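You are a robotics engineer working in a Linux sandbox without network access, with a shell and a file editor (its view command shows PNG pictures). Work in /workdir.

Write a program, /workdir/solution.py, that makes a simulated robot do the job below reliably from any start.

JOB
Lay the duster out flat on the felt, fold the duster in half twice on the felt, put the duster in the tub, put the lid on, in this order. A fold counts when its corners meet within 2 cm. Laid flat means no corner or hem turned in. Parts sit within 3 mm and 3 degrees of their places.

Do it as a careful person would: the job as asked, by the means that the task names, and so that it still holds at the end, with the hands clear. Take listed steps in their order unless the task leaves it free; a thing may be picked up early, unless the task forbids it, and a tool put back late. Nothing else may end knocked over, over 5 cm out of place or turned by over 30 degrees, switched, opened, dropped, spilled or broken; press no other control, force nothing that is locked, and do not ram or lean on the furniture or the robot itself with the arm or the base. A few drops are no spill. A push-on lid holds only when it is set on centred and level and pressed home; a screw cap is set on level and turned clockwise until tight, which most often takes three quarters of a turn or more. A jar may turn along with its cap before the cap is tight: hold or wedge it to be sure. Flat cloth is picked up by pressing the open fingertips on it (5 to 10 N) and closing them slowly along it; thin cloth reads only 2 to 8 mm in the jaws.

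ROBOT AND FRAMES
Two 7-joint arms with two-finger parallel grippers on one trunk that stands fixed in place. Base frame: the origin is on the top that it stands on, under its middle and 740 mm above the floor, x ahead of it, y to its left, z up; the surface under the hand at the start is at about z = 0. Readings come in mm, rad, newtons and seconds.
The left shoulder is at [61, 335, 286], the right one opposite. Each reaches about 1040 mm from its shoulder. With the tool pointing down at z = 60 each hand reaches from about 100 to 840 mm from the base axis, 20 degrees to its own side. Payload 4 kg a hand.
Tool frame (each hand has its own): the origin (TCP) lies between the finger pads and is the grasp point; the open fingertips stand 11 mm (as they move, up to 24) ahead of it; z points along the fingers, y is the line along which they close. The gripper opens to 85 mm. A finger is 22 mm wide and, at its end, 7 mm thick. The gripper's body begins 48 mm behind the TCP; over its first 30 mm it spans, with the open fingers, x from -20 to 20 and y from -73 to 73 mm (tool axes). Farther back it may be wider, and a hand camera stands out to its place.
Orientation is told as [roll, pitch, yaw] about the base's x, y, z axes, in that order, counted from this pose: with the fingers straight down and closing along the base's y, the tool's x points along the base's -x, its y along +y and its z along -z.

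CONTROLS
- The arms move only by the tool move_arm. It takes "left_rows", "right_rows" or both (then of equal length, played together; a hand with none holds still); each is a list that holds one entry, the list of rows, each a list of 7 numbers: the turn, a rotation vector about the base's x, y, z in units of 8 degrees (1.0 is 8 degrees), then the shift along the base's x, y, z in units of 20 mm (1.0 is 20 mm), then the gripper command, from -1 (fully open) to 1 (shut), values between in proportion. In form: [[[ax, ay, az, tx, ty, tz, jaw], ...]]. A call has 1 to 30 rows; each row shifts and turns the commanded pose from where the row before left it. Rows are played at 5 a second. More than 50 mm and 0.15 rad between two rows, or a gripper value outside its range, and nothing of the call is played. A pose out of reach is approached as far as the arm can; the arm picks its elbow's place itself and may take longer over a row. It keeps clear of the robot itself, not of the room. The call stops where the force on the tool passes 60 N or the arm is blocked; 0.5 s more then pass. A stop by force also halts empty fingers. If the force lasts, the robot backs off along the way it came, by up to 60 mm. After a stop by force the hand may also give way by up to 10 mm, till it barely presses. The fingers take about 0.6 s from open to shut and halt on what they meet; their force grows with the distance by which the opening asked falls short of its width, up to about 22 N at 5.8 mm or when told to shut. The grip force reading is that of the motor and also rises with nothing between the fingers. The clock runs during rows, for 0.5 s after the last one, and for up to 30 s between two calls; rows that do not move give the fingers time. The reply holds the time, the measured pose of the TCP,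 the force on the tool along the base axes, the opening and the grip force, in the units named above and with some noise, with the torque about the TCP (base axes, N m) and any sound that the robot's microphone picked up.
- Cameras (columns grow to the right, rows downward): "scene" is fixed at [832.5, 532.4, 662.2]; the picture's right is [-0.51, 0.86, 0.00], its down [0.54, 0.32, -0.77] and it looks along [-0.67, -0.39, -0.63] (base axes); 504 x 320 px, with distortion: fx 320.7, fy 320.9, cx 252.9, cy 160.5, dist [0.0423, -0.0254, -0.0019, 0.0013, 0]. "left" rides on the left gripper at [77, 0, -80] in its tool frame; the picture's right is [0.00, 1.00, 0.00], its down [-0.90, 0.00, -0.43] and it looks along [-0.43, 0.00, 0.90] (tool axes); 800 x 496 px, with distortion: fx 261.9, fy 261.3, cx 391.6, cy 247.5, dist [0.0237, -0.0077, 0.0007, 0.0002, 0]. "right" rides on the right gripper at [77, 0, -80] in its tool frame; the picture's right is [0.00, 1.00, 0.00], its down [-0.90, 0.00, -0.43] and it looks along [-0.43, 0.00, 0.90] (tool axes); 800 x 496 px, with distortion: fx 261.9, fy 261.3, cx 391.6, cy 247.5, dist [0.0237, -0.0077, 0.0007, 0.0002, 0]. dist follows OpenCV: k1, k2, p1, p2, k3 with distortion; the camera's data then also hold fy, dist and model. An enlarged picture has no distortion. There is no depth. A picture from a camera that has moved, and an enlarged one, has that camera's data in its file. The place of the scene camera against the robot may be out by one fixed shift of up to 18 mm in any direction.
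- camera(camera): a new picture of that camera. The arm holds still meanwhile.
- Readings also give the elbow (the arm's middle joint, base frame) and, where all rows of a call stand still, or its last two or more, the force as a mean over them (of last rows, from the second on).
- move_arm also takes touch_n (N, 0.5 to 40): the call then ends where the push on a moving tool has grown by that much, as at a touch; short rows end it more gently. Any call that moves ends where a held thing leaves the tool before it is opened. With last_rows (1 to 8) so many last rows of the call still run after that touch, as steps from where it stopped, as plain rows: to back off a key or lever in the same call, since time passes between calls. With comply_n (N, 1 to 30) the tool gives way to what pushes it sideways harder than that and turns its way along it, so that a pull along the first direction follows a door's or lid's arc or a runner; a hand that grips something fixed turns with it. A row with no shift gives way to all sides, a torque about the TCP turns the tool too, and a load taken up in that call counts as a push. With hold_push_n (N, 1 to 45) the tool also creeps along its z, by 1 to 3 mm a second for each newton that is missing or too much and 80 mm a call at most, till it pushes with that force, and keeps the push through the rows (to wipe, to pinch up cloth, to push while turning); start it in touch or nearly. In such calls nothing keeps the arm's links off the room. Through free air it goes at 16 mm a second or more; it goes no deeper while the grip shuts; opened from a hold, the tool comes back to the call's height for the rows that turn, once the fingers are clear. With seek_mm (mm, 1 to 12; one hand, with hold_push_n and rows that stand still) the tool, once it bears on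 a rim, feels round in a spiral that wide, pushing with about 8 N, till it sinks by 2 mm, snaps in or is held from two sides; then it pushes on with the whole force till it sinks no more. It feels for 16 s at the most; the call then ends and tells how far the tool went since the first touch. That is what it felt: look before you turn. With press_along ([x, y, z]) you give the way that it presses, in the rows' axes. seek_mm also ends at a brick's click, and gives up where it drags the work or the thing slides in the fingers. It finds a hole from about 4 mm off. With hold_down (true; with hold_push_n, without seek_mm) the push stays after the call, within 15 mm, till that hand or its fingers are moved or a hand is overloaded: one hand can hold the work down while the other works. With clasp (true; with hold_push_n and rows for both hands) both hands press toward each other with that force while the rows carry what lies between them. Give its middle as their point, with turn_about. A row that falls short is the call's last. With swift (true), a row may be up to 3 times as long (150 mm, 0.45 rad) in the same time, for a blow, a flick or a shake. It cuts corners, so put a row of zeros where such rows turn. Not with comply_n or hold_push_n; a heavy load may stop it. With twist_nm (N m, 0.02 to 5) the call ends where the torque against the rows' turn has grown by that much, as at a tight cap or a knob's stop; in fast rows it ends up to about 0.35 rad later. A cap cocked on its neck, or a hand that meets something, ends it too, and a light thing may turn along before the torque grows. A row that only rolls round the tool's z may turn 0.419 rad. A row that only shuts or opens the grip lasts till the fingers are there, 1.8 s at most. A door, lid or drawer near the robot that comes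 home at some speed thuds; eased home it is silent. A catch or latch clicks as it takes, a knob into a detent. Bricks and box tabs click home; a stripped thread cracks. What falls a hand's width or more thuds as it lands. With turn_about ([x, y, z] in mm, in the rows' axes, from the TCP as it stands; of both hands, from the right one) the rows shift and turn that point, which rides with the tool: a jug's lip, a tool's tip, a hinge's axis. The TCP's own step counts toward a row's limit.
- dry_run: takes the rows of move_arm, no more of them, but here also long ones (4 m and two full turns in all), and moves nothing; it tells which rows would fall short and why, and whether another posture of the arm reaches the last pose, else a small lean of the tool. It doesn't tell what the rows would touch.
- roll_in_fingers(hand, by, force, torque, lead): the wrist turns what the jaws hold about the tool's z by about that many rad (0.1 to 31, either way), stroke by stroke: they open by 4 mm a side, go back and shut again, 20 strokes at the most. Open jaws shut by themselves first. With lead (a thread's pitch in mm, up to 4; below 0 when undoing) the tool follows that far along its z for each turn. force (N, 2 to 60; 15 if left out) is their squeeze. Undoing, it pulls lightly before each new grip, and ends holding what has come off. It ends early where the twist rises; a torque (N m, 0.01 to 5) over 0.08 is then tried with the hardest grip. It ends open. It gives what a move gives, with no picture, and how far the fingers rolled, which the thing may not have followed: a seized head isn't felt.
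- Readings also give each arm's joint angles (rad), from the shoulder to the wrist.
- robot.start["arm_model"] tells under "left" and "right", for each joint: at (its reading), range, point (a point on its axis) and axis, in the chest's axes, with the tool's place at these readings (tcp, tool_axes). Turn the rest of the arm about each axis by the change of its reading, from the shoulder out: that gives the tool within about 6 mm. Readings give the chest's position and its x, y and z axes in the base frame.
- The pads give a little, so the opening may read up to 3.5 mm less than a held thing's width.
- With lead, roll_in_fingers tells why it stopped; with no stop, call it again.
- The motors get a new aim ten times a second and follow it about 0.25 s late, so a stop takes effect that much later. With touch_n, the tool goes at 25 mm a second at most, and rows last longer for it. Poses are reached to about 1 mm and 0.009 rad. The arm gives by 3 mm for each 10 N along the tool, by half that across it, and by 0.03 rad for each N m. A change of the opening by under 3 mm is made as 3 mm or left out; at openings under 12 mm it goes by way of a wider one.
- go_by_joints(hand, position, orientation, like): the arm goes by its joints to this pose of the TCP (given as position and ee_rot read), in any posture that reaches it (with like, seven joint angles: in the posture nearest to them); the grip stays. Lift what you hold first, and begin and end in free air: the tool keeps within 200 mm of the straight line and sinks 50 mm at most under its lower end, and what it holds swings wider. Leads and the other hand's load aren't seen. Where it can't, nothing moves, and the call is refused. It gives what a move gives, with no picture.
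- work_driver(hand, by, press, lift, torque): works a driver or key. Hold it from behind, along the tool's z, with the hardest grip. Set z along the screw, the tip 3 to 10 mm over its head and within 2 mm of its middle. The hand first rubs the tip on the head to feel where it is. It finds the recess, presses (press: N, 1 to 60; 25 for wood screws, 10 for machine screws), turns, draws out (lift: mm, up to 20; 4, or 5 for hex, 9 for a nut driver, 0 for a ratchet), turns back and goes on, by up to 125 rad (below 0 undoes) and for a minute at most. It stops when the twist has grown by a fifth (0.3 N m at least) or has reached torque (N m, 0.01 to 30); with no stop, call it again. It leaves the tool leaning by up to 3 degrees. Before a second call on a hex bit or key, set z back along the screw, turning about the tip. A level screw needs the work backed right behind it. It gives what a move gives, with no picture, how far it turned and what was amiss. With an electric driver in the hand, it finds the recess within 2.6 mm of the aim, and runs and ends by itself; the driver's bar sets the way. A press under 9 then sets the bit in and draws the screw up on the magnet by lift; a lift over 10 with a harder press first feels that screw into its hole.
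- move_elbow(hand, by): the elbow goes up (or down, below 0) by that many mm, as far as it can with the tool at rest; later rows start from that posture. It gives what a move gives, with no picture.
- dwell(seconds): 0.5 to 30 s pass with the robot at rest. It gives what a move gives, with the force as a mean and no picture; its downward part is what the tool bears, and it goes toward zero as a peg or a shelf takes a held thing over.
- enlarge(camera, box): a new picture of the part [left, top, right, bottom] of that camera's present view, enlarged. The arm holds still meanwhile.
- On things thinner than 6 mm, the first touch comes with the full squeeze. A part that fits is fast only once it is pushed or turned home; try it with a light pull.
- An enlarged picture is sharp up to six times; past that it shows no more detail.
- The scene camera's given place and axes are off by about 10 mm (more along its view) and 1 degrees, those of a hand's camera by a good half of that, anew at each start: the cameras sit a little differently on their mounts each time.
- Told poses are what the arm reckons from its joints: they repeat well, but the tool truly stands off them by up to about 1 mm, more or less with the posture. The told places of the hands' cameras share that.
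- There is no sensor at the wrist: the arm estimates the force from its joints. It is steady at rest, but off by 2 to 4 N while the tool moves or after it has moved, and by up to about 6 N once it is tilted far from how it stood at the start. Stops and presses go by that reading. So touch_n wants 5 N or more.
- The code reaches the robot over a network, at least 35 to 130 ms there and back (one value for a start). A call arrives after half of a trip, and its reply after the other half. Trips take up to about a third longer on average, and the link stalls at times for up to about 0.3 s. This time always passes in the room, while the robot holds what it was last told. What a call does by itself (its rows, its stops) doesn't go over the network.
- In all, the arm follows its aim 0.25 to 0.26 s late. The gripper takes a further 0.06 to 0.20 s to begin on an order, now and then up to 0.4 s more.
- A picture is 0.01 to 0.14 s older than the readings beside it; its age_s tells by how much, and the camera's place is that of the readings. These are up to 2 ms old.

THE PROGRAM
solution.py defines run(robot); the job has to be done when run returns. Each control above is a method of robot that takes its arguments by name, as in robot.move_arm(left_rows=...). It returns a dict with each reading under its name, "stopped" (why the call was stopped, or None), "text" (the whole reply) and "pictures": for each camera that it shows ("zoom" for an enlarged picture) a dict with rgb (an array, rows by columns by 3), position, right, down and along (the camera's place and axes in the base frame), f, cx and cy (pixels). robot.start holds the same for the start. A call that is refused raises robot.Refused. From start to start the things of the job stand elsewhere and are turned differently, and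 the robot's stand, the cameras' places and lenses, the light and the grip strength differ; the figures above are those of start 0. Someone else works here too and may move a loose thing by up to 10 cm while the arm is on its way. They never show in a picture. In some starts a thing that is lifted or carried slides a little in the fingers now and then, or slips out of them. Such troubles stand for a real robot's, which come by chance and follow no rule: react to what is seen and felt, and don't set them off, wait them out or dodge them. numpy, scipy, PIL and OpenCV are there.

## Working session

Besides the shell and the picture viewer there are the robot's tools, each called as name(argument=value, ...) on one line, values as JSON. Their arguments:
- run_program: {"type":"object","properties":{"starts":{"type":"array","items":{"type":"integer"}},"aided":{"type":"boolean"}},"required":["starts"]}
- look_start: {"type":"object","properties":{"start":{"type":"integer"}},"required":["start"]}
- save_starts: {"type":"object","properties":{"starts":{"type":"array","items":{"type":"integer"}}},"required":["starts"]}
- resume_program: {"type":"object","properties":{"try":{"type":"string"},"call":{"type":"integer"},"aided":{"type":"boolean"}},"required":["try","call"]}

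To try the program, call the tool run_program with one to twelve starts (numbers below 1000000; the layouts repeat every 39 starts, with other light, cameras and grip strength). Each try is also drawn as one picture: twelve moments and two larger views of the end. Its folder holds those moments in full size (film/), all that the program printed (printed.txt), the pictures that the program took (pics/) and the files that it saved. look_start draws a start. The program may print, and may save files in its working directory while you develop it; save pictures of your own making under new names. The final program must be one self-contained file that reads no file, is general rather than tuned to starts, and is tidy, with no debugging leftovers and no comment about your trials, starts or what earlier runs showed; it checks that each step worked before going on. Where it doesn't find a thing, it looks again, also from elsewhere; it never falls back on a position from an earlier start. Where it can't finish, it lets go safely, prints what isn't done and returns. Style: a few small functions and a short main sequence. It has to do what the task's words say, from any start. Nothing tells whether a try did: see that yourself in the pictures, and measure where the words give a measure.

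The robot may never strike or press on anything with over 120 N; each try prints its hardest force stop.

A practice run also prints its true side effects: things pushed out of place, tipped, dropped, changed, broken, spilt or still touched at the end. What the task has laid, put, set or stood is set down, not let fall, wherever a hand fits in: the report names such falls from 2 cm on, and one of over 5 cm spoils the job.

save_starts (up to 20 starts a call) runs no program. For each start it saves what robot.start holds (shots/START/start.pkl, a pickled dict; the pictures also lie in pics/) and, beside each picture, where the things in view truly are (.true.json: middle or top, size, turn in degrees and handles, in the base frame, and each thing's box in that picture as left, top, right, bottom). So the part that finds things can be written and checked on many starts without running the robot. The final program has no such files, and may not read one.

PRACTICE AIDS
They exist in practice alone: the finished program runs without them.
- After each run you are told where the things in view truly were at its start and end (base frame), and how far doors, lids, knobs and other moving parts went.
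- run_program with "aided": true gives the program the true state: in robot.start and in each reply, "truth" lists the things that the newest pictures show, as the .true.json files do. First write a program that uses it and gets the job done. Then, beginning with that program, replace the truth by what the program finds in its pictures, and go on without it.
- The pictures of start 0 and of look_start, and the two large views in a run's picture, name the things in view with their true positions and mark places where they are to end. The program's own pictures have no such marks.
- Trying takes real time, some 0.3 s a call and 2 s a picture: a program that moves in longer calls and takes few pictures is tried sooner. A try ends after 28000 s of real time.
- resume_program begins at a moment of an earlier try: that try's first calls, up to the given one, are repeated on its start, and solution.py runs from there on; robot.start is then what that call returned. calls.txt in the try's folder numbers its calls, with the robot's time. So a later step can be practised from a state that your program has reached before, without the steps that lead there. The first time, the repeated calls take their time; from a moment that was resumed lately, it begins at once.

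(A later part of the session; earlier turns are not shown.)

```bash
cd /workdir; cat src/a_head.py src/b_vision.py
```

```text
"""Spread the duster on the felt, fold it twice, put it in the tub and put the lid on.

Places and directions on the table are complex numbers (x + iy, mm, base frame); angles are in rad.
"""
from collections import namedtuple
from contextlib import suppress
from itertools import permutations, product

import cv2
import numpy as np
from scipy.ndimage import gaussian_filter1d, maximum_filter1d
from scipy.optimize import least_squares
from scipy.spatial.transform import Rotation

Square = namedtuple('Square', 'at axis side')
Kind = namedtuple('Kind', 'name side top edge_colour')  # edge_colour: RGB mix that rises on leaving it
Pose = namedtuple('Pose', 'at z yaw lean')  # of the shut fingertips; lean points the way they slant
Grip = namedtuple('Grip', 'at inward')  # middle between the open fingers; the line they close along
Corner = namedtuple('Corner', 'at inward angle blunt index')
Lay = namedtuple('Lay', 'length run behind spots')  # what hangs; how far it is drawn; hands to its middle; (cost, middle, way)s
Move = namedtuple('Move', 'grips ahead lay')  # ahead points from the cloth to the side that it is held by

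FELT = Kind('felt', 420, 0, (1, 0, -1))
TUB = Kind('tub', 190, 50, (0, 0, -1))
FULL_TUB = TUB._replace(name='tub with the duster')
LID = Kind('lid', 192, 10, (2, -2, 0))
SEATED_LID = LID._replace(top=53)
DUSTER_SIDE = 297
FELT_TO_WALL = 540
PATIENCE = 2400  # seconds for the work on the duster
QUARTERS = 1j ** np.arange(4)

HANDS = ('left', 'right')
OTHER = {'left': 'right', 'right': 'left'}
SHOULDER = {'left': 61 + 335j, 'right': 61 - 335j}
SHOULDER_Z, UPPER_ARM, FOREARM, WRIST_TO_TIP, TCP_TO_TIP, OPEN = 286, 421, 314, 333, 24, 85
MAST = -12 + 0j


class Hitch(Exception):
    """A step went wrong in a way that another try may mend."""


def unit(v):
    return v / abs(v)


def along(v, direction):
    return (v * np.conj(direction)).real


def xyz(at, z):
    return np.stack(np.broadcast_arrays(np.real(at), np.imag(at), z), -1).astype(float)


def grid(centre, half, step, axis=1):
    line = np.arange(-half, half + step / 2, step)
    return centre + axis * (line[None, :] + 1j * line[:, None])


def outside(square, points):
    """How far the points lie outside the square; below zero inside it."""
    local = (points - square.at) / square.axis
    return np.maximum(abs(local.real), abs(local.imag)) - square.side / 2


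# ---------------------------------------------------------------- pictures

class View:
    """A picture with its camera's geometry; `mount` corrects the camera's told place and axes."""

    def __init__(self, picture, mount=np.zeros(6)):
        self.picture, self.mount = picture, mount
        self.rgb = np.asarray(picture['rgb'], np.float32)
        self.red, self.blue, self.light = tones(self.rgb)
        self.wood = (abs(self.red) < 0.08) & (abs(self.blue) < 0.1) & (self.light > -0.35)
        self.warm = (self.red > -0.13) & (self.red < 0.15) & (self.light > -1.6)

    def frame(self, mount):
        told = np.array([self.picture[k] for k in ('right', 'down', 'along')], float)
        axes = Rotation.from_rotvec(mount[3:] / 1000).as_matrix() @ told
        return np.array(self.picture['position']) + mount[:3] @ told, axes

    def rays(self, points, z):
        place, axes = self.frame(self.mount)
        return (xyz(points, z) - place) @ axes.T

    def landing(self, rays, z, mount):
        place, axes = self.frame(mount)
        ways = rays @ axes
        hits = place + ways * ((z - place[2]) / ways[:, 2])[:, None]
        return hits[:, 0] + 1j * hits[:, 1]

    def read(self, image, points, z):
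        """The image's values at these points of the level plane z; zero where they are not in view."""
        lens, rays = self.picture, self.rays(points, z)
        x, y = (rays[..., i] / np.maximum(rays[..., 2], 1) for i in (0, 1))
        k1, k2, p1, p2 = lens.get('dist', np.zeros(5))[:4]
        r2 = x * x + y * y
        radial = 1 + k1 * r2 + k2 * r2 * r2
        u = lens['cx'] + lens['f'] * (x * radial + 2 * p1 * x * y + p2 * (r2 + 2 * x * x))
        v = lens['cy'] + lens.get('fy', lens['f']) * (y * radial + 2 * p2 * x * y + p1 * (r2 + 2 * y * y))
        u[r2 > 3.5] = -9
        return cv2.remap(np.float32(image), np.float32(u), np.float32(v), cv2.INTER_LINEAR)

    def shows(self, kind):
        """Which pixels have that thing's colour."""
        if kind.name == 'lid':
            return self.red < -0.35
        grey = (abs(self.red + 0.19) < 0.08) & (abs(self.blue - 0.36) < 0.14)
        if kind is FELT:
            return grey & (abs(self.light + 0.5) < 0.4)
        return grey & (self.light > 0) | (kind is FULL_TUB) & self.warm & (self.blue < -0.16)


def tones(rgb):
    """Log redness, blueness and lightness of each pixel, counted from those of the wooden top."""
    log = np.log(cv2.GaussianBlur(rgb, (0, 0), 0.7) + 4)
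    tone = np.dstack([log[..., 0] - log[..., 1], log[..., 2] - log[..., 1], log[..., 1]])
    sample, wood = tone[::4, ::4].reshape(-1, 3), np.array([0.19, -0.37, 5.1])
    for spread in (0.15, 0.1, 0.07):
        like = sample[(abs(sample - wood) < [spread, spread, 0.4]).all(1)]
        if len(like) > 100:
            wood = np.median(like, 0)
    return np.moveaxis(tone - wood.astype(np.float32), -1, 0)


def search(views, kind, around, radius):
    """The square of that kind that fits the views best, to some mm, or None."""
    step = 6
    points = grid(around, radius + kind.side * 0.7, step)
    votes = sum(view.read(view.shows(kind) - (1.0 * view.wood if kind is FELT else 0.5 * ~view.shows(kind)), points, kind.top)
                for view in views)
    size, box = len(points), round(kind.side / step) | 1
    middle, found = (size - 1) / 2, []
    for degrees in range(0, 90, 2):
        turned = cv2.warpAffine(votes, cv2.getRotationMatrix2D((middle, middle), degrees, 1), (size, size))
        inner, outer = (cv2.boxFilter(turned, -1, (n, n), normalize=False, borderType=cv2.BORDER_CONSTANT)
                        for n in (box, box + 8))
        _, score, _, (col, row) = cv2.minMaxLoc(2 * inner - outer)
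        axis = np.exp(1j * np.radians(degrees))
        found.append((score, Square(around + axis * step * complex(col - middle, row - middle), axis, kind.side)))
    score, square = max(found, key=lambda entry: entry[0])
    return square if score > 0.3 * box * box else None


def edge_rays(view, kind, square, span):
    """Camera rays to the colour edges near the square's sides, and the side that each belongs to."""
    offsets = np.arange(-span - 2, span + 2.1, 0.5)
    sides = np.repeat(QUARTERS, 40)
    feet = square.side * (0.5 + 1j * np.tile(np.linspace(-0.46, 0.46, 40), 4))
    points = square.at + square.axis * sides[:, None] * (feet[:, None] + offsets)
    profile = view.read(view.rgb @ np.float32(kind.edge_colour), points, kind.top)
    in_view = view.read(view.light > -1.2, points, kind.top)[:, :len(offsets) // 2 + 4].min(1) > 0.9
    slope = gaussian_filter1d(profile, 1.5, axis=1, order=1)
    rows, peak = np.arange(len(feet)), slope[:, 3:-3].argmax(1) + 3
    before, top, after = (slope[rows, peak + k] for k in (-1, 0, 1))
    shift = 0.5 * np.clip((before - after) / np.minimum(2 * (before - 2 * top + after), -1e-6), -1, 1)
    good = in_view & (top > 3)
    return view.rays(points[rows, peak] + square.axis * sides * shift, kind.top)[good], sides[good]


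def refine(views, kind, square, calibrate=False):
    """Fits the square to its edges: with its apparent size, or else with the camera's mount. None if unseen."""
    for span in (16, 7, 3):
        edges = [edge_rays(view, kind, square, span) for view in views]

        def misses(x):
            mount = x[3:] if calibrate else views[0].mount
            side = kind.side if calibrate else x[3]
            gaps = [along(view.landing(rays, kind.top, mount) - complex(*x[:2]), sides * np.exp(1j * x[2])) - side / 2
                    for view, (rays, sides) in zip(views, edges)]
            softened = np.arcsinh(np.concatenate(gaps) * 9 / span) * span / 9
            return np.r_[softened, x[3:] / 8 if calibrate else (side - kind.side) / 20]

        start = [square.at.real, square.at.imag, np.angle(square.axis), *(views[0].mount if calibrate else [square.side])]
        fit = least_squares(misses, start, x_scale='jac')
        square = Square(complex(*fit.x[:2]), np.exp(1j * fit.x[2]), kind.side if calibrate else fit.x[3])
        for view in views if calibrate else ():
            view.mount = fit.x[3:]
    return square if (abs(fit.fun) < 0.6).sum() > 50 * len(views) else None


def locate(view, kind, around, radius):
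    """The square of that kind near that place, as exactly as the view shows it, or None."""
    rough = search([view], kind, around, radius)
    return rough and (refine([view], kind, rough) or rough)


def strayed(view, kind, square):
    """Whether the view shows much of that thing beside the place where it should be."""
    points = grid(square.at, kind.side / 2 + 100, 5, square.axis)
    seen = view.read(view.shows(kind), points, 0) * view.read(view.shows(kind), points, kind.top)
    return seen[outside(square, points) > 12].sum() * 5 ** 2 > 1000


def duster_ring(views, around, radius, step, felt, tub):
    """The duster's outline on the table as points 2 mm apart, anticlockwise, or None."""
    points = grid(around, radius, step)
    limit = np.where(outside(felt, points) < -3 * step, 0.03, -0.16)
    mask = np.zeros(points.shape, bool)
    for view in views:
        mask |= (view.read(view.blue, points, 2) < limit) & (view.read(view.warm, points, 2) > 0.5)
    if tub:
        mask &= outside(tub, points) > 0
    mask = cv2.morphologyEx(np.uint8(mask), cv2.MORPH_OPEN, np.ones((2, 2) if step > 3 else (3, 3)))
    contours = cv2.findContours(mask, cv2.RETR_EXTERNAL, cv2.CHAIN_APPROX_NONE)[0]
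    contour = max(contours, key=cv2.contourArea, default=None)
    if contour is None or cv2.contourArea(contour) * step ** 2 < 3000:
        return None
    ring = gaussian_filter1d(points[contour[:, 0, 1], contour[:, 0, 0]], 1, mode='wrap')
    ring = ring if area(ring) > 0 else ring[::-1]
    way = np.cumsum(abs(ring - np.roll(ring, 1)))
    return np.interp(np.arange(0, way[-1], 2), way, ring, period=way[-1])


def area(ring):
    return (np.conj(ring) * np.roll(ring, -1)).imag.sum() / 2


def corners_of(ring):
    """The outline's jutting corners in their order; blunt is how much of the tip is missing."""
    turn = np.angle((np.roll(ring, -12) - ring) / (ring - np.roll(ring, 12)))
    corners = []
    for index in np.flatnonzero((turn > 0.5) & (turn == maximum_filter1d(turn, 19, mode='wrap'))):
        near = np.roll(ring, -index)
        before, after = near[-13:-5].mean(), near[6:14].mean()
        back, forth = unit(near[-23:-15].mean() - before), unit(near[16:24].mean() - after)
        angle = np.angle(back / forth) % (2 * np.pi)
        if 0.2 < angle < 2.7:
            inward = unit(back + forth)
            tip = min(near[np.arange(-8, 9)], key=lambda point: along(point, inward))
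            corners.append(Corner(tip, inward, angle, along(tip - crossing(before, back, after, forth), inward), index))
    return corners


def sides_of(ring, corners):
    """(corner, next corner, how far the outline between them strays from straight) all round."""
    for a, b in zip(corners, corners[1:] + corners[:1]):
        if a is not b:
            points = np.roll(ring, -a.index)[:(b.index - a.index) % len(ring)]
            yield a, b, abs(along(points - a.at, 1j * unit(b.at - a.at))).max()


def quad_of(ring):
    """Where the lines along the four sides of a roughly oblong outline meet, anticlockwise, a longest side first."""
    box = cv2.boxPoints(cv2.minAreaRect(np.float32(np.c_[ring.real, ring.imag]))) @ [1, 1j]
    ends = sorted(np.argmin(abs(ring - corner)) for corner in box)
    lines = []
    for first, last in zip(ends, ends[1:] + [ends[0] + len(ring)]):
        stretch = np.take(ring, np.linspace(first, last + 1, 40).astype(int), mode='wrap')
        lines.append((stretch[5:20].mean(), stretch[20:35].mean() - stretch[5:20].mean()))
    quad = np.array([crossing(*lines[k - 1], *lines[k]) for k in range(4)])
    return np.roll(quad, -np.argmax(abs(np.roll(quad, -1) - quad)))


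def crossing(point, way, other_point, other_way):
    return point + way * along(other_point - point, 1j * other_way) / (along(way, 1j * other_way) or 1e-9)


def still_there(view, ring, near, slack):
    """Whether the duster's outline near that place is still where the ring has it."""
    outward = -1j * unit(np.roll(ring, -3) - np.roll(ring, 3))
    points = (ring + outward * np.array([[-slack], [slack]]))[:, abs(ring - near) < 80]
    inner, outer = view.read(view.blue < -0.16, points, 2) > 0.5
    clear = view.read(view.light > -1, points, 2).min(0) > 0.9
    return ((~inner | outer) & clear).sum() <= 0.4 * clear.sum() + 2
```

```bash
cd /workdir; ps aux | grep mock | head -3; cat src/c_motion.py src/d_bench.py
```

```text
agent    12611  0.0  0.0   4320  2648 ?        S    04:28   0:00 grep mock

# ---------------------------------------------------------------- arms

# Balls (x, y, height over the fingertips, radius) that cover a hand with its camera.
HAND_BALLS = np.array([(0, y * side, z, r) for y, z, r in ((20, 12, 10), (32, 50, 18), (44, 85, 20)) for side in (1, -1)]
                      + [(0, 0, z, 42) for z in (115, 165, 220, 275, 333)]
                      + [(-77, 0, 112, 24), (-60, 20, 195, 30), (-60, -20, 195, 30)], float)
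MAST_BALLS = np.array([(-10, 0, 30, 46), (35, 0, 90, 26), (-20, 0, 90, 30), (-70, 0, 90, 26), (-110, 0, 90, 26)]
                      + [(-15 - 0.27 * z, 0, 100 + z, 20) for z in range(30, 700, 45)], float)
BASE_BALLS = np.array([(60, y, z, 48) for y in (330, -330) for z in range(30, 320, 55)], float)
JOINT_7_SENSE = {'left': -1, 'right': 1}
ANY_LEAN = [0j] + [size * np.exp(1j * way) for size in np.arange(0.15, 0.95, 0.15) for way in np.arange(12) * np.pi / 6]
SIDE_LEAN = 0.12 * np.array([0, 1, -1, 2, -2, 3, -3, 4, -4, 5, -5])
OUT = 14  # the cost from which a pose or a plan is not tried


def tilt(lean):
    return Rotation.from_rotvec([lean.imag, -lean.real, 0])


def attitude(pose):
    return tilt(complex(pose.lean)) * Rotation.from_rotvec([0, 0, pose.yaw])


def backed_off(pose, distance):
    x, y, z = attitude(pose).apply([0, 0, distance])
    return pose._replace(at=pose.at + complex(x, y), z=pose.z + z)


def raised(poses, by):
    return {hand: pose._replace(z=pose.z + by) for hand, pose in poses.items()}


def between(a, b, share):
    return Pose(*(p + (q - p) * share for p, q in zip(a, b)))


def distance(a, b):
    return np.hypot(abs(b.at - a.at), b.z - a.z)


def bearing(hand, at):
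    return np.angle(at - SHOULDER[hand])


def wound(hand, at, yaw):
    """The same yaw, wound so that it lies in the last joint's range."""
    return bearing(hand, at) - (bearing(hand, at) - yaw) % (2 * np.pi)


def arm_balls(hand, pose):
    """Balls that cover the hand and the arm with its elbow up, and how far the posture nears the arm's limits."""
    turn = attitude(pose).as_matrix()
    tip, shoulder = xyz(pose.at, pose.z), xyz(SHOULDER[hand], SHOULDER_Z)
    wrist = tip + turn[:, 2] * WRIST_TO_TIP
    out, span = complex(*(wrist - shoulder)[:2]), np.linalg.norm(wrist - shoulder)
    rise = np.arctan2(wrist[2] - SHOULDER_Z, abs(out)) + np.arccos(
        np.clip((span ** 2 + UPPER_ARM ** 2 - FOREARM ** 2) / (2 * span * UPPER_ARM), -1, 1))
    elbow = shoulder + UPPER_ARM * xyz(unit(out) * np.cos(rise), np.sin(rise))
    bend = np.arccos((elbow - wrist) @ turn[:, 2] / np.linalg.norm(elbow - wrist))
    excess = [(span - 700) / 10, (300 - span) / 15, (bend - 1.85) / 0.06, (-UPPER_ARM * np.cos(rise) - 40) / 25,
              (abs(pose.yaw - np.angle(out) + np.pi) - 2.2) / 0.2, (abs(np.angle(out)) - 2.4) / 0.2]
    links = np.vstack([np.linspace(wrist, elbow, 6)[1:], np.linspace(elbow, shoulder, 7)[1:-1]])
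    hand_part = np.c_[tip + HAND_BALLS[:, :3] @ turn.T, HAND_BALLS[:, 3]]
    return np.vstack([hand_part, np.c_[links, np.full(len(links), 46)]]), excess


def gap(a, b):
    return (np.linalg.norm(a[:, None, :3] - b[None, :, :3], axis=2) - a[:, None, 3] - b[None, :, 3]).min()


def crowding(poses):
    """The cost of the two arms being near each other or crossed."""
    if len(poses) < 2:
        return 0
    balls = [arm_balls(hand, pose)[0] for hand, pose in poses.items()]
    for arm in balls:
        arm[len(HAND_BALLS):, 3] += 20
    ways = {hand: pose.at - SHOULDER[hand] for hand, pose in poses.items()}
    crossed = all(along(SHOULDER[OTHER[hand]] - SHOULDER[hand], 1j * way) * along(poses[OTHER[hand]].at - SHOULDER[hand], 1j * way) < 0
                  for hand, way in ways.items())
    return max(0, (25 - gap(*balls)) / 9) ** 2 + 8 * crossed


class Arms:
    """Moves the hands along paths: lists of {hand: Pose}."""

    def __init__(self, robot):
        self.robot, self.state = robot, robot.start
        self.jaws = {hand: OPEN for hand in HANDS}

    def pose(self, hand):
        turn = Rotation.from_euler('xyz', self.state[hand + '_ee_rot'])
        down = turn.apply([0, 0, -1])
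        x, y, z = self.state[hand + '_position'] + TCP_TO_TIP * down
        lean = complex(*down[:2]) / np.sinc(np.arccos(np.clip(-down[2], -1, 1)) / np.pi)
        yaw = (tilt(lean).inv() * turn).as_rotvec()[2]
        near = bearing(hand, complex(x, y)) - np.pi + JOINT_7_SENSE[hand] * self.state[hand + '_joint angles'][6]
        return Pose(complex(x, y), z, near + np.angle(np.exp(1j * (yaw - near))), lean)

    def poses(self, hands=HANDS):
        return {hand: self.pose(hand) for hand in hands}

    def holds(self, hand):
        return self.jaws[hand] == 0 and self.state[hand + '_gripper_force'] > 3 and self.state[hand + '_opening'] > 0.7

    def rows(self, path, step, turn):
        now, rows = self.poses({hand for stop in path for hand in stop}), {}
        for stop in path:
            goals = {**now, **stop}
            count = max(max(distance(a, b) / step, (abs(b.yaw - a.yaw) + abs(b.lean - a.lean)) / turn)
                        for a, b in zip(now.values(), goals.values()))
            for hand in now:
                poses = [between(now[hand], goals[hand], share) for share in np.linspace(0, 1, int(count) + 2)]
                places = np.array([xyz(*backed_off(pose, TCP_TO_TIP)[:2]) for pose in poses])
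                turns = [(attitude(b) * attitude(a).inv()).as_rotvec(degrees=True) for a, b in zip(poses, poses[1:])]
                rows.setdefault(hand, []).extend(
                    np.r_[t / 8, shift / 20, 1 - 2 * self.jaws[hand] / OPEN].tolist() for t, shift in zip(turns, np.diff(places, axis=0)))
            now = goals
        return rows

    def can_follow(self, path):
        for coarse in (1, 2, 4, 8):
            rows = self.rows(path, 120 * coarse, 0.5 * coarse)
            if max(map(len, rows.values())) <= 30:
                break
        try:
            reply = self.robot.dry_run(**{hand + '_rows': [some] for hand, some in rows.items()})
        except self.robot.Refused:
            return False
        return not any('fall short' in key for key in reply)

    def play(self, rows, **options):
        """Plays the rows; tells why they were stopped, if they were."""
        for first in range(0, max(map(len, rows.values())), 30):
            self.state = self.robot.move_arm(**{hand + '_rows': [some[first:first + 30]] for hand, some in rows.items()}, **options)
            if self.state['stopped']:
                return self.state['stopped']

    def follow(self, path, step=40):
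        """Follows the path to its end; cloth that only settles in the fingers does not end it."""
        holders = [hand for hand in HANDS if self.holds(hand)]
        stopped = self.play(self.rows(path, step, 0.14))
        if not all(map(self.holds, holders)):
            raise Hitch('the duster slipped out of the fingers')
        if stopped and holders and 'left the tool' in stopped:
            hand = holders[0]
            now, stops = self.pose(hand), [stop[hand] for stop in path if hand in stop]
            detours = [distance(a, now) + distance(now, b) - distance(a, b) for a, b in zip(stops, stops[1:])] + [10]
            return self.follow(path[(np.argmin(detours) + 1) % len(detours):], step)
        for hand, goal in path[-1].items():
            pose = self.pose(hand)
            if stopped or abs(pose.at - goal.at) > 8 or abs(pose.z - goal.z) > 15 or abs(pose.yaw - goal.yaw) > 0.1:
                raise Hitch(f'the {hand} hand did not get there: {stopped}')

    def feel(self, path, step, force):
        """Follows the path until a hand feels this force; tells whether it did."""
        return bool(self.play(self.rows(path, step, 0.14), touch_n=force))

    def set_jaws(self, hands, opening):
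        self.jaws.update({hand: opening for hand in hands})
        self.play({hand: [[0] * 6 + [1 - 2 * opening / OPEN]] * 2 for hand in hands})

    def rub(self, shifts, opening, force, settle):
        """Presses the fingertips down and slowly sets the jaws, while each hand shifts as given."""
        change = max(abs(self.jaws[hand] - opening) for hand in shifts)
        rows, count = {}, int(change // 4.5) + 1 if change else 8
        for hand, shift in shifts.items():
            widths = np.r_[[self.jaws[hand]] * settle, np.linspace(self.jaws[hand], opening, count + 1)[1:], [opening] * 2]
            steps = np.r_[[0] * settle, [shift / count] * count, 0, 0] + 0.12 * (-1) ** np.arange(len(widths))
            rows[hand] = [[0, 0, 0, s.real / 20, s.imag / 20, 0, 1 - 2 * w / OPEN] for s, w in zip(steps + 0j, widths)]
            self.jaws[hand] = opening
        self.play(rows, hold_push_n=force)

    def right_elbows(self, hands):
        for hand in hands:
            wrist = backed_off(self.pose(hand), WRIST_TO_TIP).at
            elbow = complex(*self.state[hand + '_elbow'][:2])
            if abs(along(elbow - SHOULDER[hand], 1j * unit(wrist - SHOULDER[hand]))) > 90:
                try:
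                    self.state = self.robot.move_elbow(hand=hand, by=150)
                except self.robot.Refused:
                    pass


def air_way(hand, start, goal, height, swing):
    """Up to the height, across (in a swing round the shoulder, or straight) and down."""
    a, b = (pose._replace(z=max(pose.z, height)) for pose in (start, goal))
    way = [between(a, b, share) for share in np.linspace(0, 1, 4)]
    if swing:
        arc = np.exp(np.linspace(np.log(a.at - SHOULDER[hand]), np.log(b.at - SHOULDER[hand]), 4))
        way = [pose._replace(at=SHOULDER[hand] + at) for pose, at in zip(way, arc)]
    return way + [goal]


def air_paths(now, goals):
    """Paths through the air, the plainest first: the hands together, then one after the other."""
    for orders in ([None], list(permutations(goals)) * (len(goals) > 1)):
        for height, order, swings in product((130, 300), orders, product((False, True), repeat=len(goals))):
            legs = {hand: air_way(hand, now[hand], goals[hand], height, swing) for hand, swing in zip(goals, swings)}
            yield [{hand: pose} for hand in order for pose in legs[hand]] if order else [dict(zip(legs, stop)) for stop in zip(*legs.values())]


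# ---------------------------------------------------------------- the workplace

class Bench:
    """What is known of the table and the things on it, and the hands that work there."""

    def __init__(self, robot):
        self.robot, self.arms = robot, Arms(robot)
        self.random = np.random.default_rng(0)
        self.mounts, self.creeps, self.last_held = {}, {}, []
        self.felt = self.tub = self.lid = self.wall = self.duster = self.middle = self.view = self.drape = self.hem = None

    def has_time(self):
        self.arms.state = self.robot.dwell(seconds=0.5)
        return self.arms.state['t'] < PATIENCE

    def strain(self, hand, pose):
        """The cost of a pose, from the arm's limits and from nearness to things; 0 is easy."""
        balls, excess = arm_balls(hand, pose)
        at, z, radius = balls[:, 0] + 1j * balls[:, 1], balls[:, 2], balls[:, 3]
        gaps = [gap(balls, MAST_BALLS) - 10, gap(balls[:len(HAND_BALLS)], BASE_BALLS) - 10, (z - radius)[4:].min(),
                FELT_TO_WALL - 50 - (along(at - self.felt.at, self.wall) + radius).max()]
        for thing, top in ((self.tub, TUB.top), (self.lid, LID.top)):
            if thing and outside(thing, pose.at) > -55:
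                gaps.append((np.hypot(np.maximum(outside(thing, at), 0), np.maximum(z - top, 0)) - radius).min() - 14)
        return sum(max(0, e) ** 2 for e in excess + [(12 - g) / 5 for g in gaps])

    def stance(self, hand, pose, leans=ANY_LEAN, back=0):
        """(cost, pose) for the easiest of these leans, added to the pose's own and then backed off along the tool."""
        best = np.inf, pose
        for lean in leans:
            if abs(lean) ** 2 * 6 >= best[0]:
                break
            leant = backed_off(pose._replace(lean=pose.lean + lean), back)
            best = min(best, (abs(lean) ** 2 * 6 + self.strain(hand, leant), leant), key=cost_of)
        return best

    def trouble(self, path):
        """The worst strain and crowding on the way along the path."""
        now, worst = self.arms.poses(), 0
        for stop in path:
            goal = {**now, **stop}
            for share in (0.34, 0.67, 1) if goal != now else ():
                poses = {hand: between(now[hand], goal[hand], share) for hand in HANDS}
                worst = max(worst, crowding(poses) + sum(self.strain(hand, poses[hand]) for hand in stop))
            now = goal
        return worst

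    def travel(self, goals):
        """Takes the hands through the air to these poses, by a way that is clear of the room and the robot."""
        now, found = self.arms.poses(), []
        if max(self.strain(hand, goal) for hand, goal in goals.items()) > 2 * OUT:
            raise Hitch('there is no room for the arm')
        bound = max(crowding({**now, **ends}) + sum(self.strain(hand, ends[hand]) for hand in goals) for ends in (now, goals))
        for path in air_paths(now, goals):
            cost = self.trouble(path) - bound
            if cost > 1:
                found.append((cost, path))
            elif self.arms.can_follow(path):
                break
        else:
            path = next((path for cost, path in sorted(found, key=cost_of)[:5] if cost < OUT and self.arms.can_follow(path)), None)
            if not path:
                raise Hitch('no clear way for the ' + ' and '.join(goals) + ' arm')
        self.arms.follow(path)
        self.arms.right_elbows(goals)

    def resting(self, hand, busy):
        """A pose for this hand that is out of the way of the other one's poses."""
        now, taken = self.arms.pose(hand), np.vstack([arm_balls(OTHER[hand], pose)[0] for pose in busy])

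        def cost(pose):
            strain = max(self.strain(hand, stop) for stop in air_way(hand, now, pose, 130, True)[1:])
            apart = gap(arm_balls(hand, pose)[0], taken)
            return strain + abs(pose.at - now.at) / 300 - min(abs(pose.at - busy[0].at), 450) / 60 - min(apart, 150) / 15
        places = SHOULDER[hand] + 380 * np.exp(1j * np.radians(np.arange(-105, 106, 15)))
        return min([Pose(at, 230, bearing(hand, at) - np.pi, 0j) for at in places] + [now] * int(now.z > 150), key=cost)

    def go(self, goals, then=()):
        """Takes hands to their goals, and an idle hand out of the way of these and of the path that follows."""
        for idle in set(HANDS) - set(goals):
            rest = self.resting(idle, [stop[OTHER[idle]] for stop in (goals, *then)])
            if rest != self.arms.pose(idle):
                goals = {**goals, idle: rest}
        try:
            self.travel(goals)
        except Hitch:
            for hand in HANDS:
                self.travel({hand: self.resting(hand, [self.arms.pose(OTHER[hand])] + [goals.get(OTHER[hand])] * (OTHER[hand] in goals))})
            self.travel(goals)

    def outlooks(self, at, back, hands=HANDS, axis=None):
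        """(cost, hand, pose) for looking down on a place, the best first."""
        found = []
        for hand, way in product(hands, (axis or self.felt.axis) * QUARTERS):
            yaw = wound(hand, at, np.angle(way))
            cost, pose = self.stance(hand, Pose(at + way * (300 - back) / 3.5, 0, yaw, 0j), back=back)
            x, y, _ = attitude(pose).apply([-77, 0, 104])
            cost += (abs(pose.at + complex(x, y) - at) / 80) ** 2 + abs(yaw - self.arms.pose(hand).yaw) / 4
            found.append((cost + abs(at - SHOULDER[hand]) / 500 + (hand not in self.mounts), hand, pose))
        return sorted(found, key=cost_of)

    def picture(self, camera, close=False):
        if close:
            picture = self.robot.enlarge(camera=camera, box=[140, 0, 660, 322])['pictures']['zoom']
        else:
            picture = self.robot.camera(camera=camera)['pictures'][camera]
        return View(picture, self.mounts.get(camera, np.zeros(6)))

    def view_from(self, outlooks, close=True):
        """A picture from the first of these outlooks that a hand gets to."""
        for _, hand, pose in outlooks[:4]:
            self.arms.jaws[hand] = OPEN
            try:
                self.go({hand: pose})
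            except Hitch:
                continue
            self.view = self.picture(hand, close)
            return self.view
        raise Hitch('no hand gets to look there')

    def all_views(self):
        return [self.picture(camera) for camera in ('scene',) + HANDS]

    def calibrate(self, hand):
        """Finds the felt exactly, and how the hand's camera sits on its mount, from views of the felt's edges."""
        views, outlooks = [], self.outlooks(self.felt.at, 380, [hand])
        ordered = sorted(outlooks[:3], key=lambda outlook: outlook[2].yaw)
        if abs(ordered[0][2].yaw - self.arms.pose(hand).yaw) > abs(ordered[-1][2].yaw - self.arms.pose(hand).yaw):
            ordered.reverse()
        for outlook in ordered:
            try:
                views.append(self.view_from([outlook], close=False))
            except Hitch:
                continue
        felt = len(views) > 1 and search(views, FELT, self.felt.at, 120)
        felt = felt and refine(views, FELT, felt, calibrate=True)
        if not felt:
            raise Hitch('the felt is not seen from above')
        self.felt, self.mounts[hand] = felt, views[0].mount
        return views

    def look_down(self, at, back, axis=None):
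        """A close view of the place from above, by a calibrated camera."""
        hand = self.outlooks(at, back, axis=axis)[0][1]
        if hand not in self.mounts:
            self.calibrate(hand)
        return self.view_from(self.outlooks(at, back, [hand], axis))

    def measure(self, kind, guess):
        """The tub's or the lid's exact place, looked for near the guess and then all over the table."""
        for _ in range(4):
            if guess:
                view = self.look_down(guess.at, 235 + kind.top, guess.axis)
                seen = search([view], kind, guess.at, 130)
                exact = seen and abs(seen.at - guess.at) < 30 and refine([view], kind, seen)
                if exact and abs(exact.side - kind.side) < 9:
                    return exact
            guess = guess and seen or search(self.all_views(), kind, self.felt.at, 550)
        raise Hitch(f'the {kind.name} is not to be seen')

    def keep_track(self, view):
        """Measures the tub or the lid anew if the view shows it away from its place."""
        for name, kind in (('tub', TUB), ('lid', LID)):
            if strayed(view, kind, getattr(self, name)):
                with suppress(Hitch):
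                    setattr(self, name, self.measure(kind, getattr(self, name)))
                    plan_lays(self)

    def outline(self):
        """The duster's outline from above; it is looked for where it was last and then all over the table."""
        for _ in range(5):
            ring = duster_ring([self.look_down(self.duster, 300)], self.duster, 330, 1.2, self.felt, self.tub)
            if ring is not None and abs(ring.mean() - self.duster) < 70:
                self.duster = ring.mean()
                self.keep_track(self.view)
                return ring
            if ring is None:
                ring = duster_ring(self.all_views(), self.felt.at, 650, 4, self.felt, self.tub)
            self.duster = self.felt.at + 300 * self.random.normal(size=2) @ [1, 1j] if ring is None else ring.mean()
        raise Hitch('the duster is not to be seen')


def cost_of(entry):
    return entry[0]


def survey(bench):
    """Looks for the things, and where one is missed, again with the cameras higher up and turned."""
    for turn in (0.6, -0.6, 1.2, 0):
        try:
            return find_things(bench)
        except Hitch:
            bench.arms.play(bench.arms.rows([{hand: pose._replace(z=330, yaw=bearing(hand, pose.at) - np.pi + turn)
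                                              for hand, pose in bench.arms.poses().items()}], 40, 0.14))
    find_things(bench)


def find_things(bench):
    """Finds the felt, the wall, the tub, the lid and the duster."""
    views = bench.all_views()
    felt = bench.felt = search(views, FELT, 300, 700)
    if not felt:
        raise Hitch('the felt is not to be seen')
    tub, lid = search(views, TUB, felt.at, 450), search(views, LID, felt.at, 550)
    # The felt lies at the table's front edge, so nothing stands beyond that side; the wall is opposite.
    standing = np.array([MAST, *SHOULDER.values()] + [thing.at for thing in (tub, lid) if thing]) - felt.at
    bench.wall = -min(felt.axis * QUARTERS, key=lambda way: along(standing, way).max())
    views += bench.calibrate(bench.outlooks((tub or felt).at, 285)[0][1])
    bench.tub = bench.measure(TUB, tub)
    bench.lid = bench.measure(LID, search(views, LID, felt.at, 550))
    ring = duster_ring(views, felt.at, 650, 4, bench.felt, bench.tub)
    bench.duster = felt.at if ring is None else ring.mean()
    plan_lays(bench)
```

```bash
cd /workdir; cat src/e_cloth.py
```

```text
# ---------------------------------------------------------------- pinching and laying cloth

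def middle_of(poses):
    return np.mean([pose.at for pose in poses.values()])


def stances(bench, poses):
    """(cost, poses) with the leans that the arms need; near the table a hand's two fingers stay level."""
    cost, leant = 0, {}
    for hand, pose in poses.items():
        way, inward = np.exp(1j * pose.yaw), middle_of(poses) - pose.at
        splay = way * along(inward, way) / (abs(inward) + 1) * max(0, 100 - abs(inward)) / 800
        strain, leant[hand] = bench.stance(hand, pose._replace(lean=splay), ANY_LEAN if pose.z > 40 else SIDE_LEAN * way)
        cost += strain
    return cost + crowding(leant), leant


def touching(poses):
    """The poses shifted so that the lower edges of leaning fingertips touch where their middles were."""
    return {hand: pose._replace(at=pose.at + 9 * pose.lean / max(abs(pose.lean), 0.2)) for hand, pose in poses.items()}


def pinch_stances(bench, grips):
    """(cost, poses) for every way to share the grips out among the hands, the best first."""
    found = []
    for hands, sides in product(permutations(HANDS, len(grips)), product((1j, -1j), repeat=len(grips))):
        cost, poses = stances(bench, {hand: Pose(grip.at, 0, wound(hand, grip.at, np.angle(grip.inward * side)), 0j)
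                                      for hand, grip, side in zip(hands, grips, sides)})
        found.append((cost, touching(poses)))
    return sorted(found, key=cost_of)


def clutter(bench, points, overhang=-20):
    """The cost of cloth lying at these points, off the felt or against other things."""
    gaps = [overhang - outside(bench.felt, points), FELT.side / 2 + along(points - bench.felt.at, bench.wall),
            outside(bench.tub, points) - 20, outside(bench.lid, points) - 12]
    gaps += [abs(points - post) - 66 for post in (MAST, *SHOULDER.values())]
    return sum((max(0, -gap.min()) / 11) ** 2 for gap in gaps)


def rectangle(length, width):
    ring = np.exp(2j * np.pi * np.arange(48) / 48)
    ring /= np.maximum(abs(ring.real), abs(ring.imag))
    return (ring.real * length + 1j * ring.imag * width) / 2


def lay_plans(bench, held, ahead, lay, limit=OUT):
    """(cost, way, path) for hanging the cloth over a spot's far end (4 stops) and drawing it down; the best first."""
    middle, height, plans = middle_of(held), max(pose.z for pose in held.values()), []
    high = lay.length + 50
    for spot_cost, centre, way in lay.spots:
        end, turn = centre + way * lay.behind, np.angle(way / ahead)
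        across = end - way * lay.run - middle
        stops = [(middle + across * share, turn * share, max(z * high, min(height, high)))
                 for share, z in ((0, 0.45), (0.3, 0.9), (0.65, 1), (1, 1))]
        stops += [(end + way * s, turn, z) for s, z in ((15 - lay.run, lay.length + 22), (130 - lay.run, lay.length - 35),
                                                        (-lay.length / 2 + 8, lay.length / 2 - 5), (-15, 32), (10, 14), (0, 2))]
        base, worst, path = spot_cost + abs(turn) / 3 + abs(across) / 800, 0, []
        for at, angle, z in reversed(stops):
            if base + worst >= limit:
                break
            cost, poses = stances(bench, {hand: Pose(at + (pose.at - middle) * np.exp(1j * angle), z, pose.yaw + angle, 0j)
                                          for hand, pose in held.items()})
            worst, path = max(worst, cost), [poses] + path
        if base + worst < limit:
            plans.append((base + worst, way, path))
            limit = min(limit, base + worst + 2)
    return sorted(plans, key=cost_of)


def best_move(bench, moves):
    """Of (cost, move)s the one that costs least with the arms' strain, its pinching poses and the path after them."""
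    limit, best = min(moves, key=cost_of)[0] + 3 * OUT, None
    for doubt, move in sorted(moves, key=cost_of):
        for cost, poses in pinch_stances(bench, move.grips) if doubt < limit else ():
            if cost < OUT:
                for lay_cost, _, path in lay_plans(bench, poses, move.ahead, move.lay, min(OUT, 2 * (limit - doubt) - cost))[:1]:
                    limit, best = doubt + (cost + lay_cost) / 2, (move, poses, path)
    if not best:
        raise Hitch('the duster lies out of reach')
    return best


def hover(bench, poses, widths, then, ring=None):
    """Takes the open fingers over their places; with a ring, sees that the duster still lies so."""
    bench.arms.jaws.update(zip(poses, widths))
    bench.go({hand: backed_off(pose, 70) for hand, pose in poses.items()}, then)
    if ring is not None and not all(still_there(bench.picture(hand), ring, pose.at, 10) for hand, pose in poses.items()):
        raise Hitch('the duster has been moved')


def touch_down(bench, poses):
    bench.arms.follow([{hand: backed_off(pose, 22) for hand, pose in poses.items()}], 20)
    bench.arms.feel([{hand: backed_off(pose, 1) for hand, pose in poses.items()}], 5, 7)


def pinch(bench, poses, force, creeps=(0, 0), pauses=()):
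    """Presses the hovering fingers on the cloth and shuts them, each hand creeping as given meanwhile."""
    arms, width = bench.arms, max(bench.arms.jaws[hand] for hand in poses)
    touch_down(bench, poses)
    for wide, narrow in zip((width, *pauses), (*pauses, 0)):
        arms.rub({hand: creep * (wide - narrow) / width for hand, creep in zip(poses, creeps)}, narrow, force, 6 * (wide == width))
    bench.creeps = {hand: creep / np.exp(1j * poses[hand].yaw) for hand, creep in zip(poses, creeps)}
    if not all(map(arms.holds, poses)):
        wipe_off(bench, width + 6)
        raise Hitch('the pinch took nothing')


def try_hold(bench, hands, width):
    """Lifts the pinched cloth a little, and lays it back if a hand turns out to have lost it."""
    arms, down = bench.arms, bench.arms.poses(hands)
    arms.play(arms.rows([raised(down, 35)] * 3, 12, 0.14))
    if not all(map(arms.holds, hands)):
        arms.play(arms.rows([raised(down, 3)], 12, 0.14))
        wipe_off(bench, width + 6)
        raise Hitch('the pinch did not hold')


def hang(bench, hands, ahead, lay):
    """Carries the cloth to where it hangs ready to be laid; returns the way that it will be drawn and that path."""
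    for _, way, path in lay_plans(bench, bench.arms.poses(hands), ahead, lay, 2 * OUT)[:6]:
        if bench.arms.can_follow(path):
            bench.arms.follow(path[:4])
            bench.duster = middle_of(path[-1]) - way * lay.behind
            return way, path[4:]
    raise Hitch('there is no way to lay the duster from this hold')


def wipe_off(bench, width):
    """Lets go of a pinch on the table: the fingers press and wipe back the way they crept as they open."""
    arms = bench.arms
    held = arms.poses(bench.creeps)
    bench.last_held = [pose.at for pose in held.values()]
    arms.rub({hand: -1.4 * bench.creeps[hand] * np.exp(1j * pose.yaw) for hand, pose in held.items()}, width, 5, 3)
    arms.follow([raised(arms.poses(held), 70)], 25)


def set_down(bench):
    """After a hitch: lowers what is still held, on the felt if it can, lets go of it and lifts the hands."""
    arms = bench.arms
    held = arms.poses([hand for hand in HANDS if arms.holds(hand)])
    if held and max(pose.z for pose in held.values()) > 40:
        over_felt = {hand: pose._replace(at=pose.at + bench.middle - middle_of(held), z=60) for hand, pose in held.items()}
        try:
            bench.go(stances(bench, over_felt)[1])
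        except Hitch:
            pass
        arms.feel([{hand: arms.pose(hand)._replace(z=10) for hand in held}], 20, 10)
        bench.duster = middle_of(arms.poses(held))
    for hand in HANDS:
        arms.set_jaws([hand], max(arms.jaws[hand], 45))
        if arms.pose(hand).z < 90:
            arms.play(arms.rows([{hand: arms.pose(hand)._replace(z=100)}], 25, 0.14))


def felt_spots(bench, length, width, onward):
    """The best (cost, middle, way)s for cloth of this size on the felt; onward(middle, way) costs the next step."""
    spots, shape = [], rectangle(length, width)
    room = (FELT.side - width) / 2 - 12
    for way in bench.felt.axis * np.exp(2j * np.pi * np.arange(24) / 24):
        fits = sorted([(clutter(bench, middle + way * shape) + abs(middle - bench.middle) / 400, middle)
                       for middle in grid(bench.felt.at, room, room / 4, bench.felt.axis).ravel()], key=cost_of)
        spots += [(cost, middle, way) for cost, middle in fits if cost < fits[0][0] + 1]
    spots = sorted(spots, key=cost_of)
    spots = [spot for spot in spots if spot[0] < spots[0][0] + 4]
    spots = sorted([(cost + onward(middle, way), middle, way) for cost, middle, way in spots[::len(spots) // 150 + 1]], key=cost_of)
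    kept = []
    for cost, middle, way in spots:
        if not any(abs(way - other) < 0.3 and abs(middle - near) < 45 for _, near, other in kept):
            kept.append((cost - spots[0][0], middle, way))
    return kept[:16]


# ---------------------------------------------------------------- spreading the duster

CORNER_WIDTH, CREASE_WIDTH = 44, 46
RIDGE_TURNS = ((0, 0), (1.5, 0.7), (1.5, -0.7))  # (doubt, turn of the fingers)s
VARIANT = [0]


def corner_grip(corner, other, turn):
    """The grip near a corner that leaves its tip free; the other hand takes the other corner."""
    toward = unit(other.at - corner.at)
    if VARIANT[0]:
        depth = np.clip(38 - corner.blunt - 12 * max(0, corner.angle - np.pi / 2), 28, 38)
        return Grip(corner.at + corner.inward * depth, corner.inward * 1j * np.exp(1j * turn))
    return Grip(corner.at + corner.inward * np.clip(27 - corner.blunt, 20, 26) + 21 * toward, toward * np.exp(1j * turn))


def plan_lays(bench):
    """Plans how the duster is laid on the felt, from a hem or from one corner, so that two hands reach it afterwards."""
    def two_hands(middle, outwards, size):
        return pinch_stances(bench, [Grip(middle + size * out, 1j * out) for out in outwards])[0][0] / 2

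    def onward(middle, way):
        costs = (extra + two_hands(middle, hem * unit(1 + np.array([1j, -1j])), 172) for extra, hem in ((0, -way), (1, 1j * way), (1, -1j * way)))
        tail = next(costs)
        return tail if tail < 1.5 else min(tail, *costs)
    bench.middle = bench.felt.at
    bench.hem = Lay(286, 370, 123, felt_spots(bench, DUSTER_SIDE, DUSTER_SIDE, onward))
    bench.middle = middle = bench.hem.spots[0][1]
    kite = np.r_[np.linspace(-250, 200, 12), 100j, -100j]
    drapes = [(clutter(bench, middle + way * kite, 30) / 2 + min(two_hands(middle, (way, -way), 160), 6), middle, way)
              for way in bench.felt.axis * np.exp(2j * np.pi * np.arange(12) / 12)]
    bench.drape = Lay(380, 440, 165, sorted(drapes, key=cost_of))


def falseness(corner):
    """How little this looks like one of the duster's own corners, lying open."""
    return min(max((corner.angle - np.pi / 2) / 0.25, (np.pi / 2 - corner.angle) / 0.8) + max(0, corner.blunt - 3) / 4, 4)


def spreading_moves(ring, drape, hem, last_held):
    """(doubt, move)s: two corners for two hands, best those of one hem; else any point of the outline for one hand."""
    corners, moves = corners_of(ring), []
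    for a, b in permutations(corners, 2):
        length, ahead = abs(b.at - a.at), -1j * unit(b.at - a.at)
        beyond = along(ring - a.at, ahead)
        if length > 150 and beyond.max() < 25 - beyond.min():
            lesser, greater = sorted(map(falseness, (a, b)))
            doubt = lesser + greater / 2 + max(0, 285 - length) / 50 + 1.5 * (length > 325) + beyond.max() / 25
            doubt += sum(abs(corner.at - at) < 75 for corner in (a, b) for at in last_held) ** 2 * (len(last_held) - 1) * 0.6
            moves += [(doubt + one + other, Move([corner_grip(a, b, turn), corner_grip(b, a, other_turn)], ahead, hem))
                      for (one, turn), (other, other_turn) in product(RIDGE_TURNS, repeat=2)]
    for corner in corners:
        moves.append((11 + falseness(corner) - abs(corner.at - ring.mean()) / 150, Move([Grip(corner.at + 32 * corner.inward, 1j * corner.inward)], -corner.inward, drape)))
    for point, inward in zip(ring[::25], 1j * unit(np.roll(ring, -8) - np.roll(ring, 8))[::25]):
        moves.append((15, Move([Grip(point + 24 * inward, inward)], -inward, drape)))
    return moves


def stretch(bench, sure):
    """Draws the hands apart until the cloth between them is taut: by a little where it is sure to be a whole hem."""
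    arms = bench.arms

    def apart(by):
        held = arms.poses()
        return [{hand: pose._replace(at=pose.at + by / 2 * unit(pose.at - middle_of(held))) for hand, pose in held.items()}]

    def span():
        return abs(arms.pose('left').at - arms.pose('right').at)
    arms.follow(apart(5), 3)
    if not sure and arms.feel(apart(max(285 - span(), 4)), 2, 3.5):
        arms.follow(apart(-5))


def creeps_of(grips):
    """Shutting fingers take up cloth, so two hands have to near each other meanwhile."""
    middle = np.mean([grip.at for grip in grips])
    towards = [(middle - grip.at) / (abs(middle - grip.at) + 1) for grip in grips]
    return [way * abs(along(grip.inward, way)) * (CORNER_WIDTH / 2 - 1) for way, grip in zip(towards, grips)]


def spread(bench, ring, moves):
    """One round of lifting the duster and laying it down again."""
    nearly_flat = area(ring) > 0.89 * DUSTER_SIDE ** 2
    move, poses, path = best_move(bench, moves)
    hands = list(poses)
    hover(bench, poses, [CORNER_WIDTH] * 2, path, ring if nearly_flat else None)
    pinch(bench, poses, 8, creeps_of(move.grips))
    try_hold(bench, hands, CORNER_WIDTH)
    way, path = hang(bench, hands, move.ahead, move.lay)
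    if len(hands) == 2:
        stretch(bench, nearly_flat and abs(move.grips[0].at - move.grips[1].at) > 200)
        _, path = hang(bench, hands, way, move.lay)
    bench.arms.follow(path, 25)
    wipe_off(bench, CORNER_WIDTH + 6)


def smooth(bench, ring):
    """Presses on both ends of each hem that two hands reach, and pulls it straight."""
    arms, quad = bench.arms, quad_of(ring)
    spots = quad + 26 * unit(ring.mean() - quad)
    for ends in zip(spots, np.roll(spots, -1)):
        way = unit(ends[1] - ends[0])
        cost, poses = min((stances(bench, {hand: Pose(at, 0, wound(hand, at, np.angle(way * turn)), 0j) for hand, at, turn in zip(hands, ends, turns)})
                           for hands, turns in product(permutations(HANDS), product(QUARTERS, repeat=2))), key=cost_of)
        if cost < OUT / 2:
            hover(bench, poses, (0, 0), ())
            touch_down(bench, poses)
            arms.rub(dict(zip(poses, (-12 * way, 12 * way))), 0, 6, 4)
            arms.follow([raised(arms.poses(), 60)], 25)


def turned_in(ring):
    """The corners of the open duster that have no point; each with its place if it had one."""
    quad, found = quad_of(ring), []
    for index, (before, corner, after) in enumerate(zip(np.roll(quad, 1), quad, np.roll(quad, -1))):
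        inward = unit(unit(before - corner) + unit(after - corner))
        depth = along(ring - corner, inward)
        if depth.min() > 10 or np.ptp(along(ring[depth < depth.min() + 8], 1j * inward)) > 31:
            found.append(Corner(corner, inward, np.pi / 2, depth.min(), index))
    return found


def sweep_out(bench, ring, corner):
    """Pins the cloth behind a corner with one finger, while the other skims outward and opens what lies folded on top."""
    arms, width = bench.arms, np.clip(2 * corner.blunt + 12, 38, 80)
    cost, poses = pinch_stances(bench, [Grip(corner.at + corner.inward * (width + 6), corner.inward)])[0]
    if cost < OUT:
        poses = {hand: pose._replace(lean=pose.lean - 0.04 * corner.inward) for hand, pose in poses.items()}
        hover(bench, poses, [0], (), ring)
        touch_down(bench, poses)
        arms.rub({hand: -corner.inward * width / 2 for hand in poses}, width, 5, 4)
        arms.follow([raised(arms.poses(poses), 70)], 25)


def turn_over(bench, ring, corner):
    """Lifts the duster by its sides near a hem that ends in this corner, and lays it on its face."""
    moves, lay = [], Lay(212, 296, 63, bench.hem.spots)
    for first in (corner.index - 1, corner.index):
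        a, b, c, d = np.roll(quad_of(ring), -first)
        across, ways = unit(b - a), (unit(d - a), unit(c - b))
        grips = [Grip(a + 80 * ways[0] + 18 * across, ways[0]), Grip(b + 80 * ways[1] - 18 * across, ways[1])]
        moves.append((0, Move(grips, unit(sum(ways)), lay)))
    move, poses, path = best_move(bench, moves)
    hover(bench, poses, [CREASE_WIDTH] * 2, path, ring)
    pinch(bench, poses, 7)
    try_hold(bench, HANDS, CREASE_WIDTH)
    path = hang(bench, HANDS, move.ahead, lay)[1]
    bench.arms.follow(path[:-2] + [raised(path[-1], 9)], 25)
    release_crease(bench)


def release_crease(bench):
    bench.last_held = [pose.at for pose in bench.arms.poses().values()]
    bench.arms.set_jaws(HANDS, 18)
    bench.arms.follow([raised(bench.arms.poses(), 70)], 25)


def lies_open(bench, ring, share):
    """Whether the duster lies on the felt as a square that covers this share of its full size."""
    quad = quad_of(ring)
    return (area(ring) > share * DUSTER_SIDE ** 2 and outside(bench.felt, ring).max() < 8
            and abs(quad - np.roll(quad, 1)).min() > share * DUSTER_SIDE)


def lies_flat(bench, ring):
    """Whether the duster lies fully open on the felt, with four pointed corners and straight hems."""
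    return (lies_open(bench, ring, 0.945) and outside(bench.felt, ring).max() < 0 and not turned_in(ring)
            and all(stray < 12 for _, _, stray in sides_of(ring, corners_of(ring))))


def tidy(bench, ring):
    """Opens the corners of the open duster and straightens its hems; returns its outline then."""
    for _ in range(2):
        if turned_in(ring):
            for corner in turned_in(ring):
                sweep_out(bench, ring, corner)
            ring = bench.outline()
        if not lies_open(bench, ring, 0.86) or any(corner.blunt > 13 for corner in turned_in(ring)):
            break
        smooth(bench, ring)
        ring = bench.outline()
        if lies_flat(bench, ring) or not lies_open(bench, ring, 0.93):
            break
    return ring


def flatten(bench, ring):
    """Lays the duster out, beginning with this outline, until it lies flat; returns its outline then."""
    hitches = untidy = 0
    while bench.has_time():
        try:
            ring = bench.outline() if ring is None else ring
            if lies_open(bench, ring, 0.86) and not hitches:
                ring = tidy(bench, ring)
                if lies_flat(bench, ring):
                    return ring
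                untidy += 1
                if untidy % 2 == 0 and lies_open(bench, ring, 0.86) and turned_in(ring):
                    turn_over(bench, ring, max(turned_in(ring), key=lambda corner: corner.blunt))
                    ring = bench.outline()
            VARIANT[0] = bench.random.integers(2)
            moves = spreading_moves(ring, bench.drape, bench.hem, bench.last_held)
            crowded = 6 * hitches * (outside(bench.felt, ring.mean()) > 0)
            spread(bench, ring, [(doubt + bench.random.normal(0, 0.2 + 0.6 * hitches) + crowded * len(move.grips), move) for doubt, move in moves])
            hitches = 0
        except Hitch:
            set_down(bench)
            hitches += 1
        ring = None
    raise Hitch('the duster does not come to lie flat')
```

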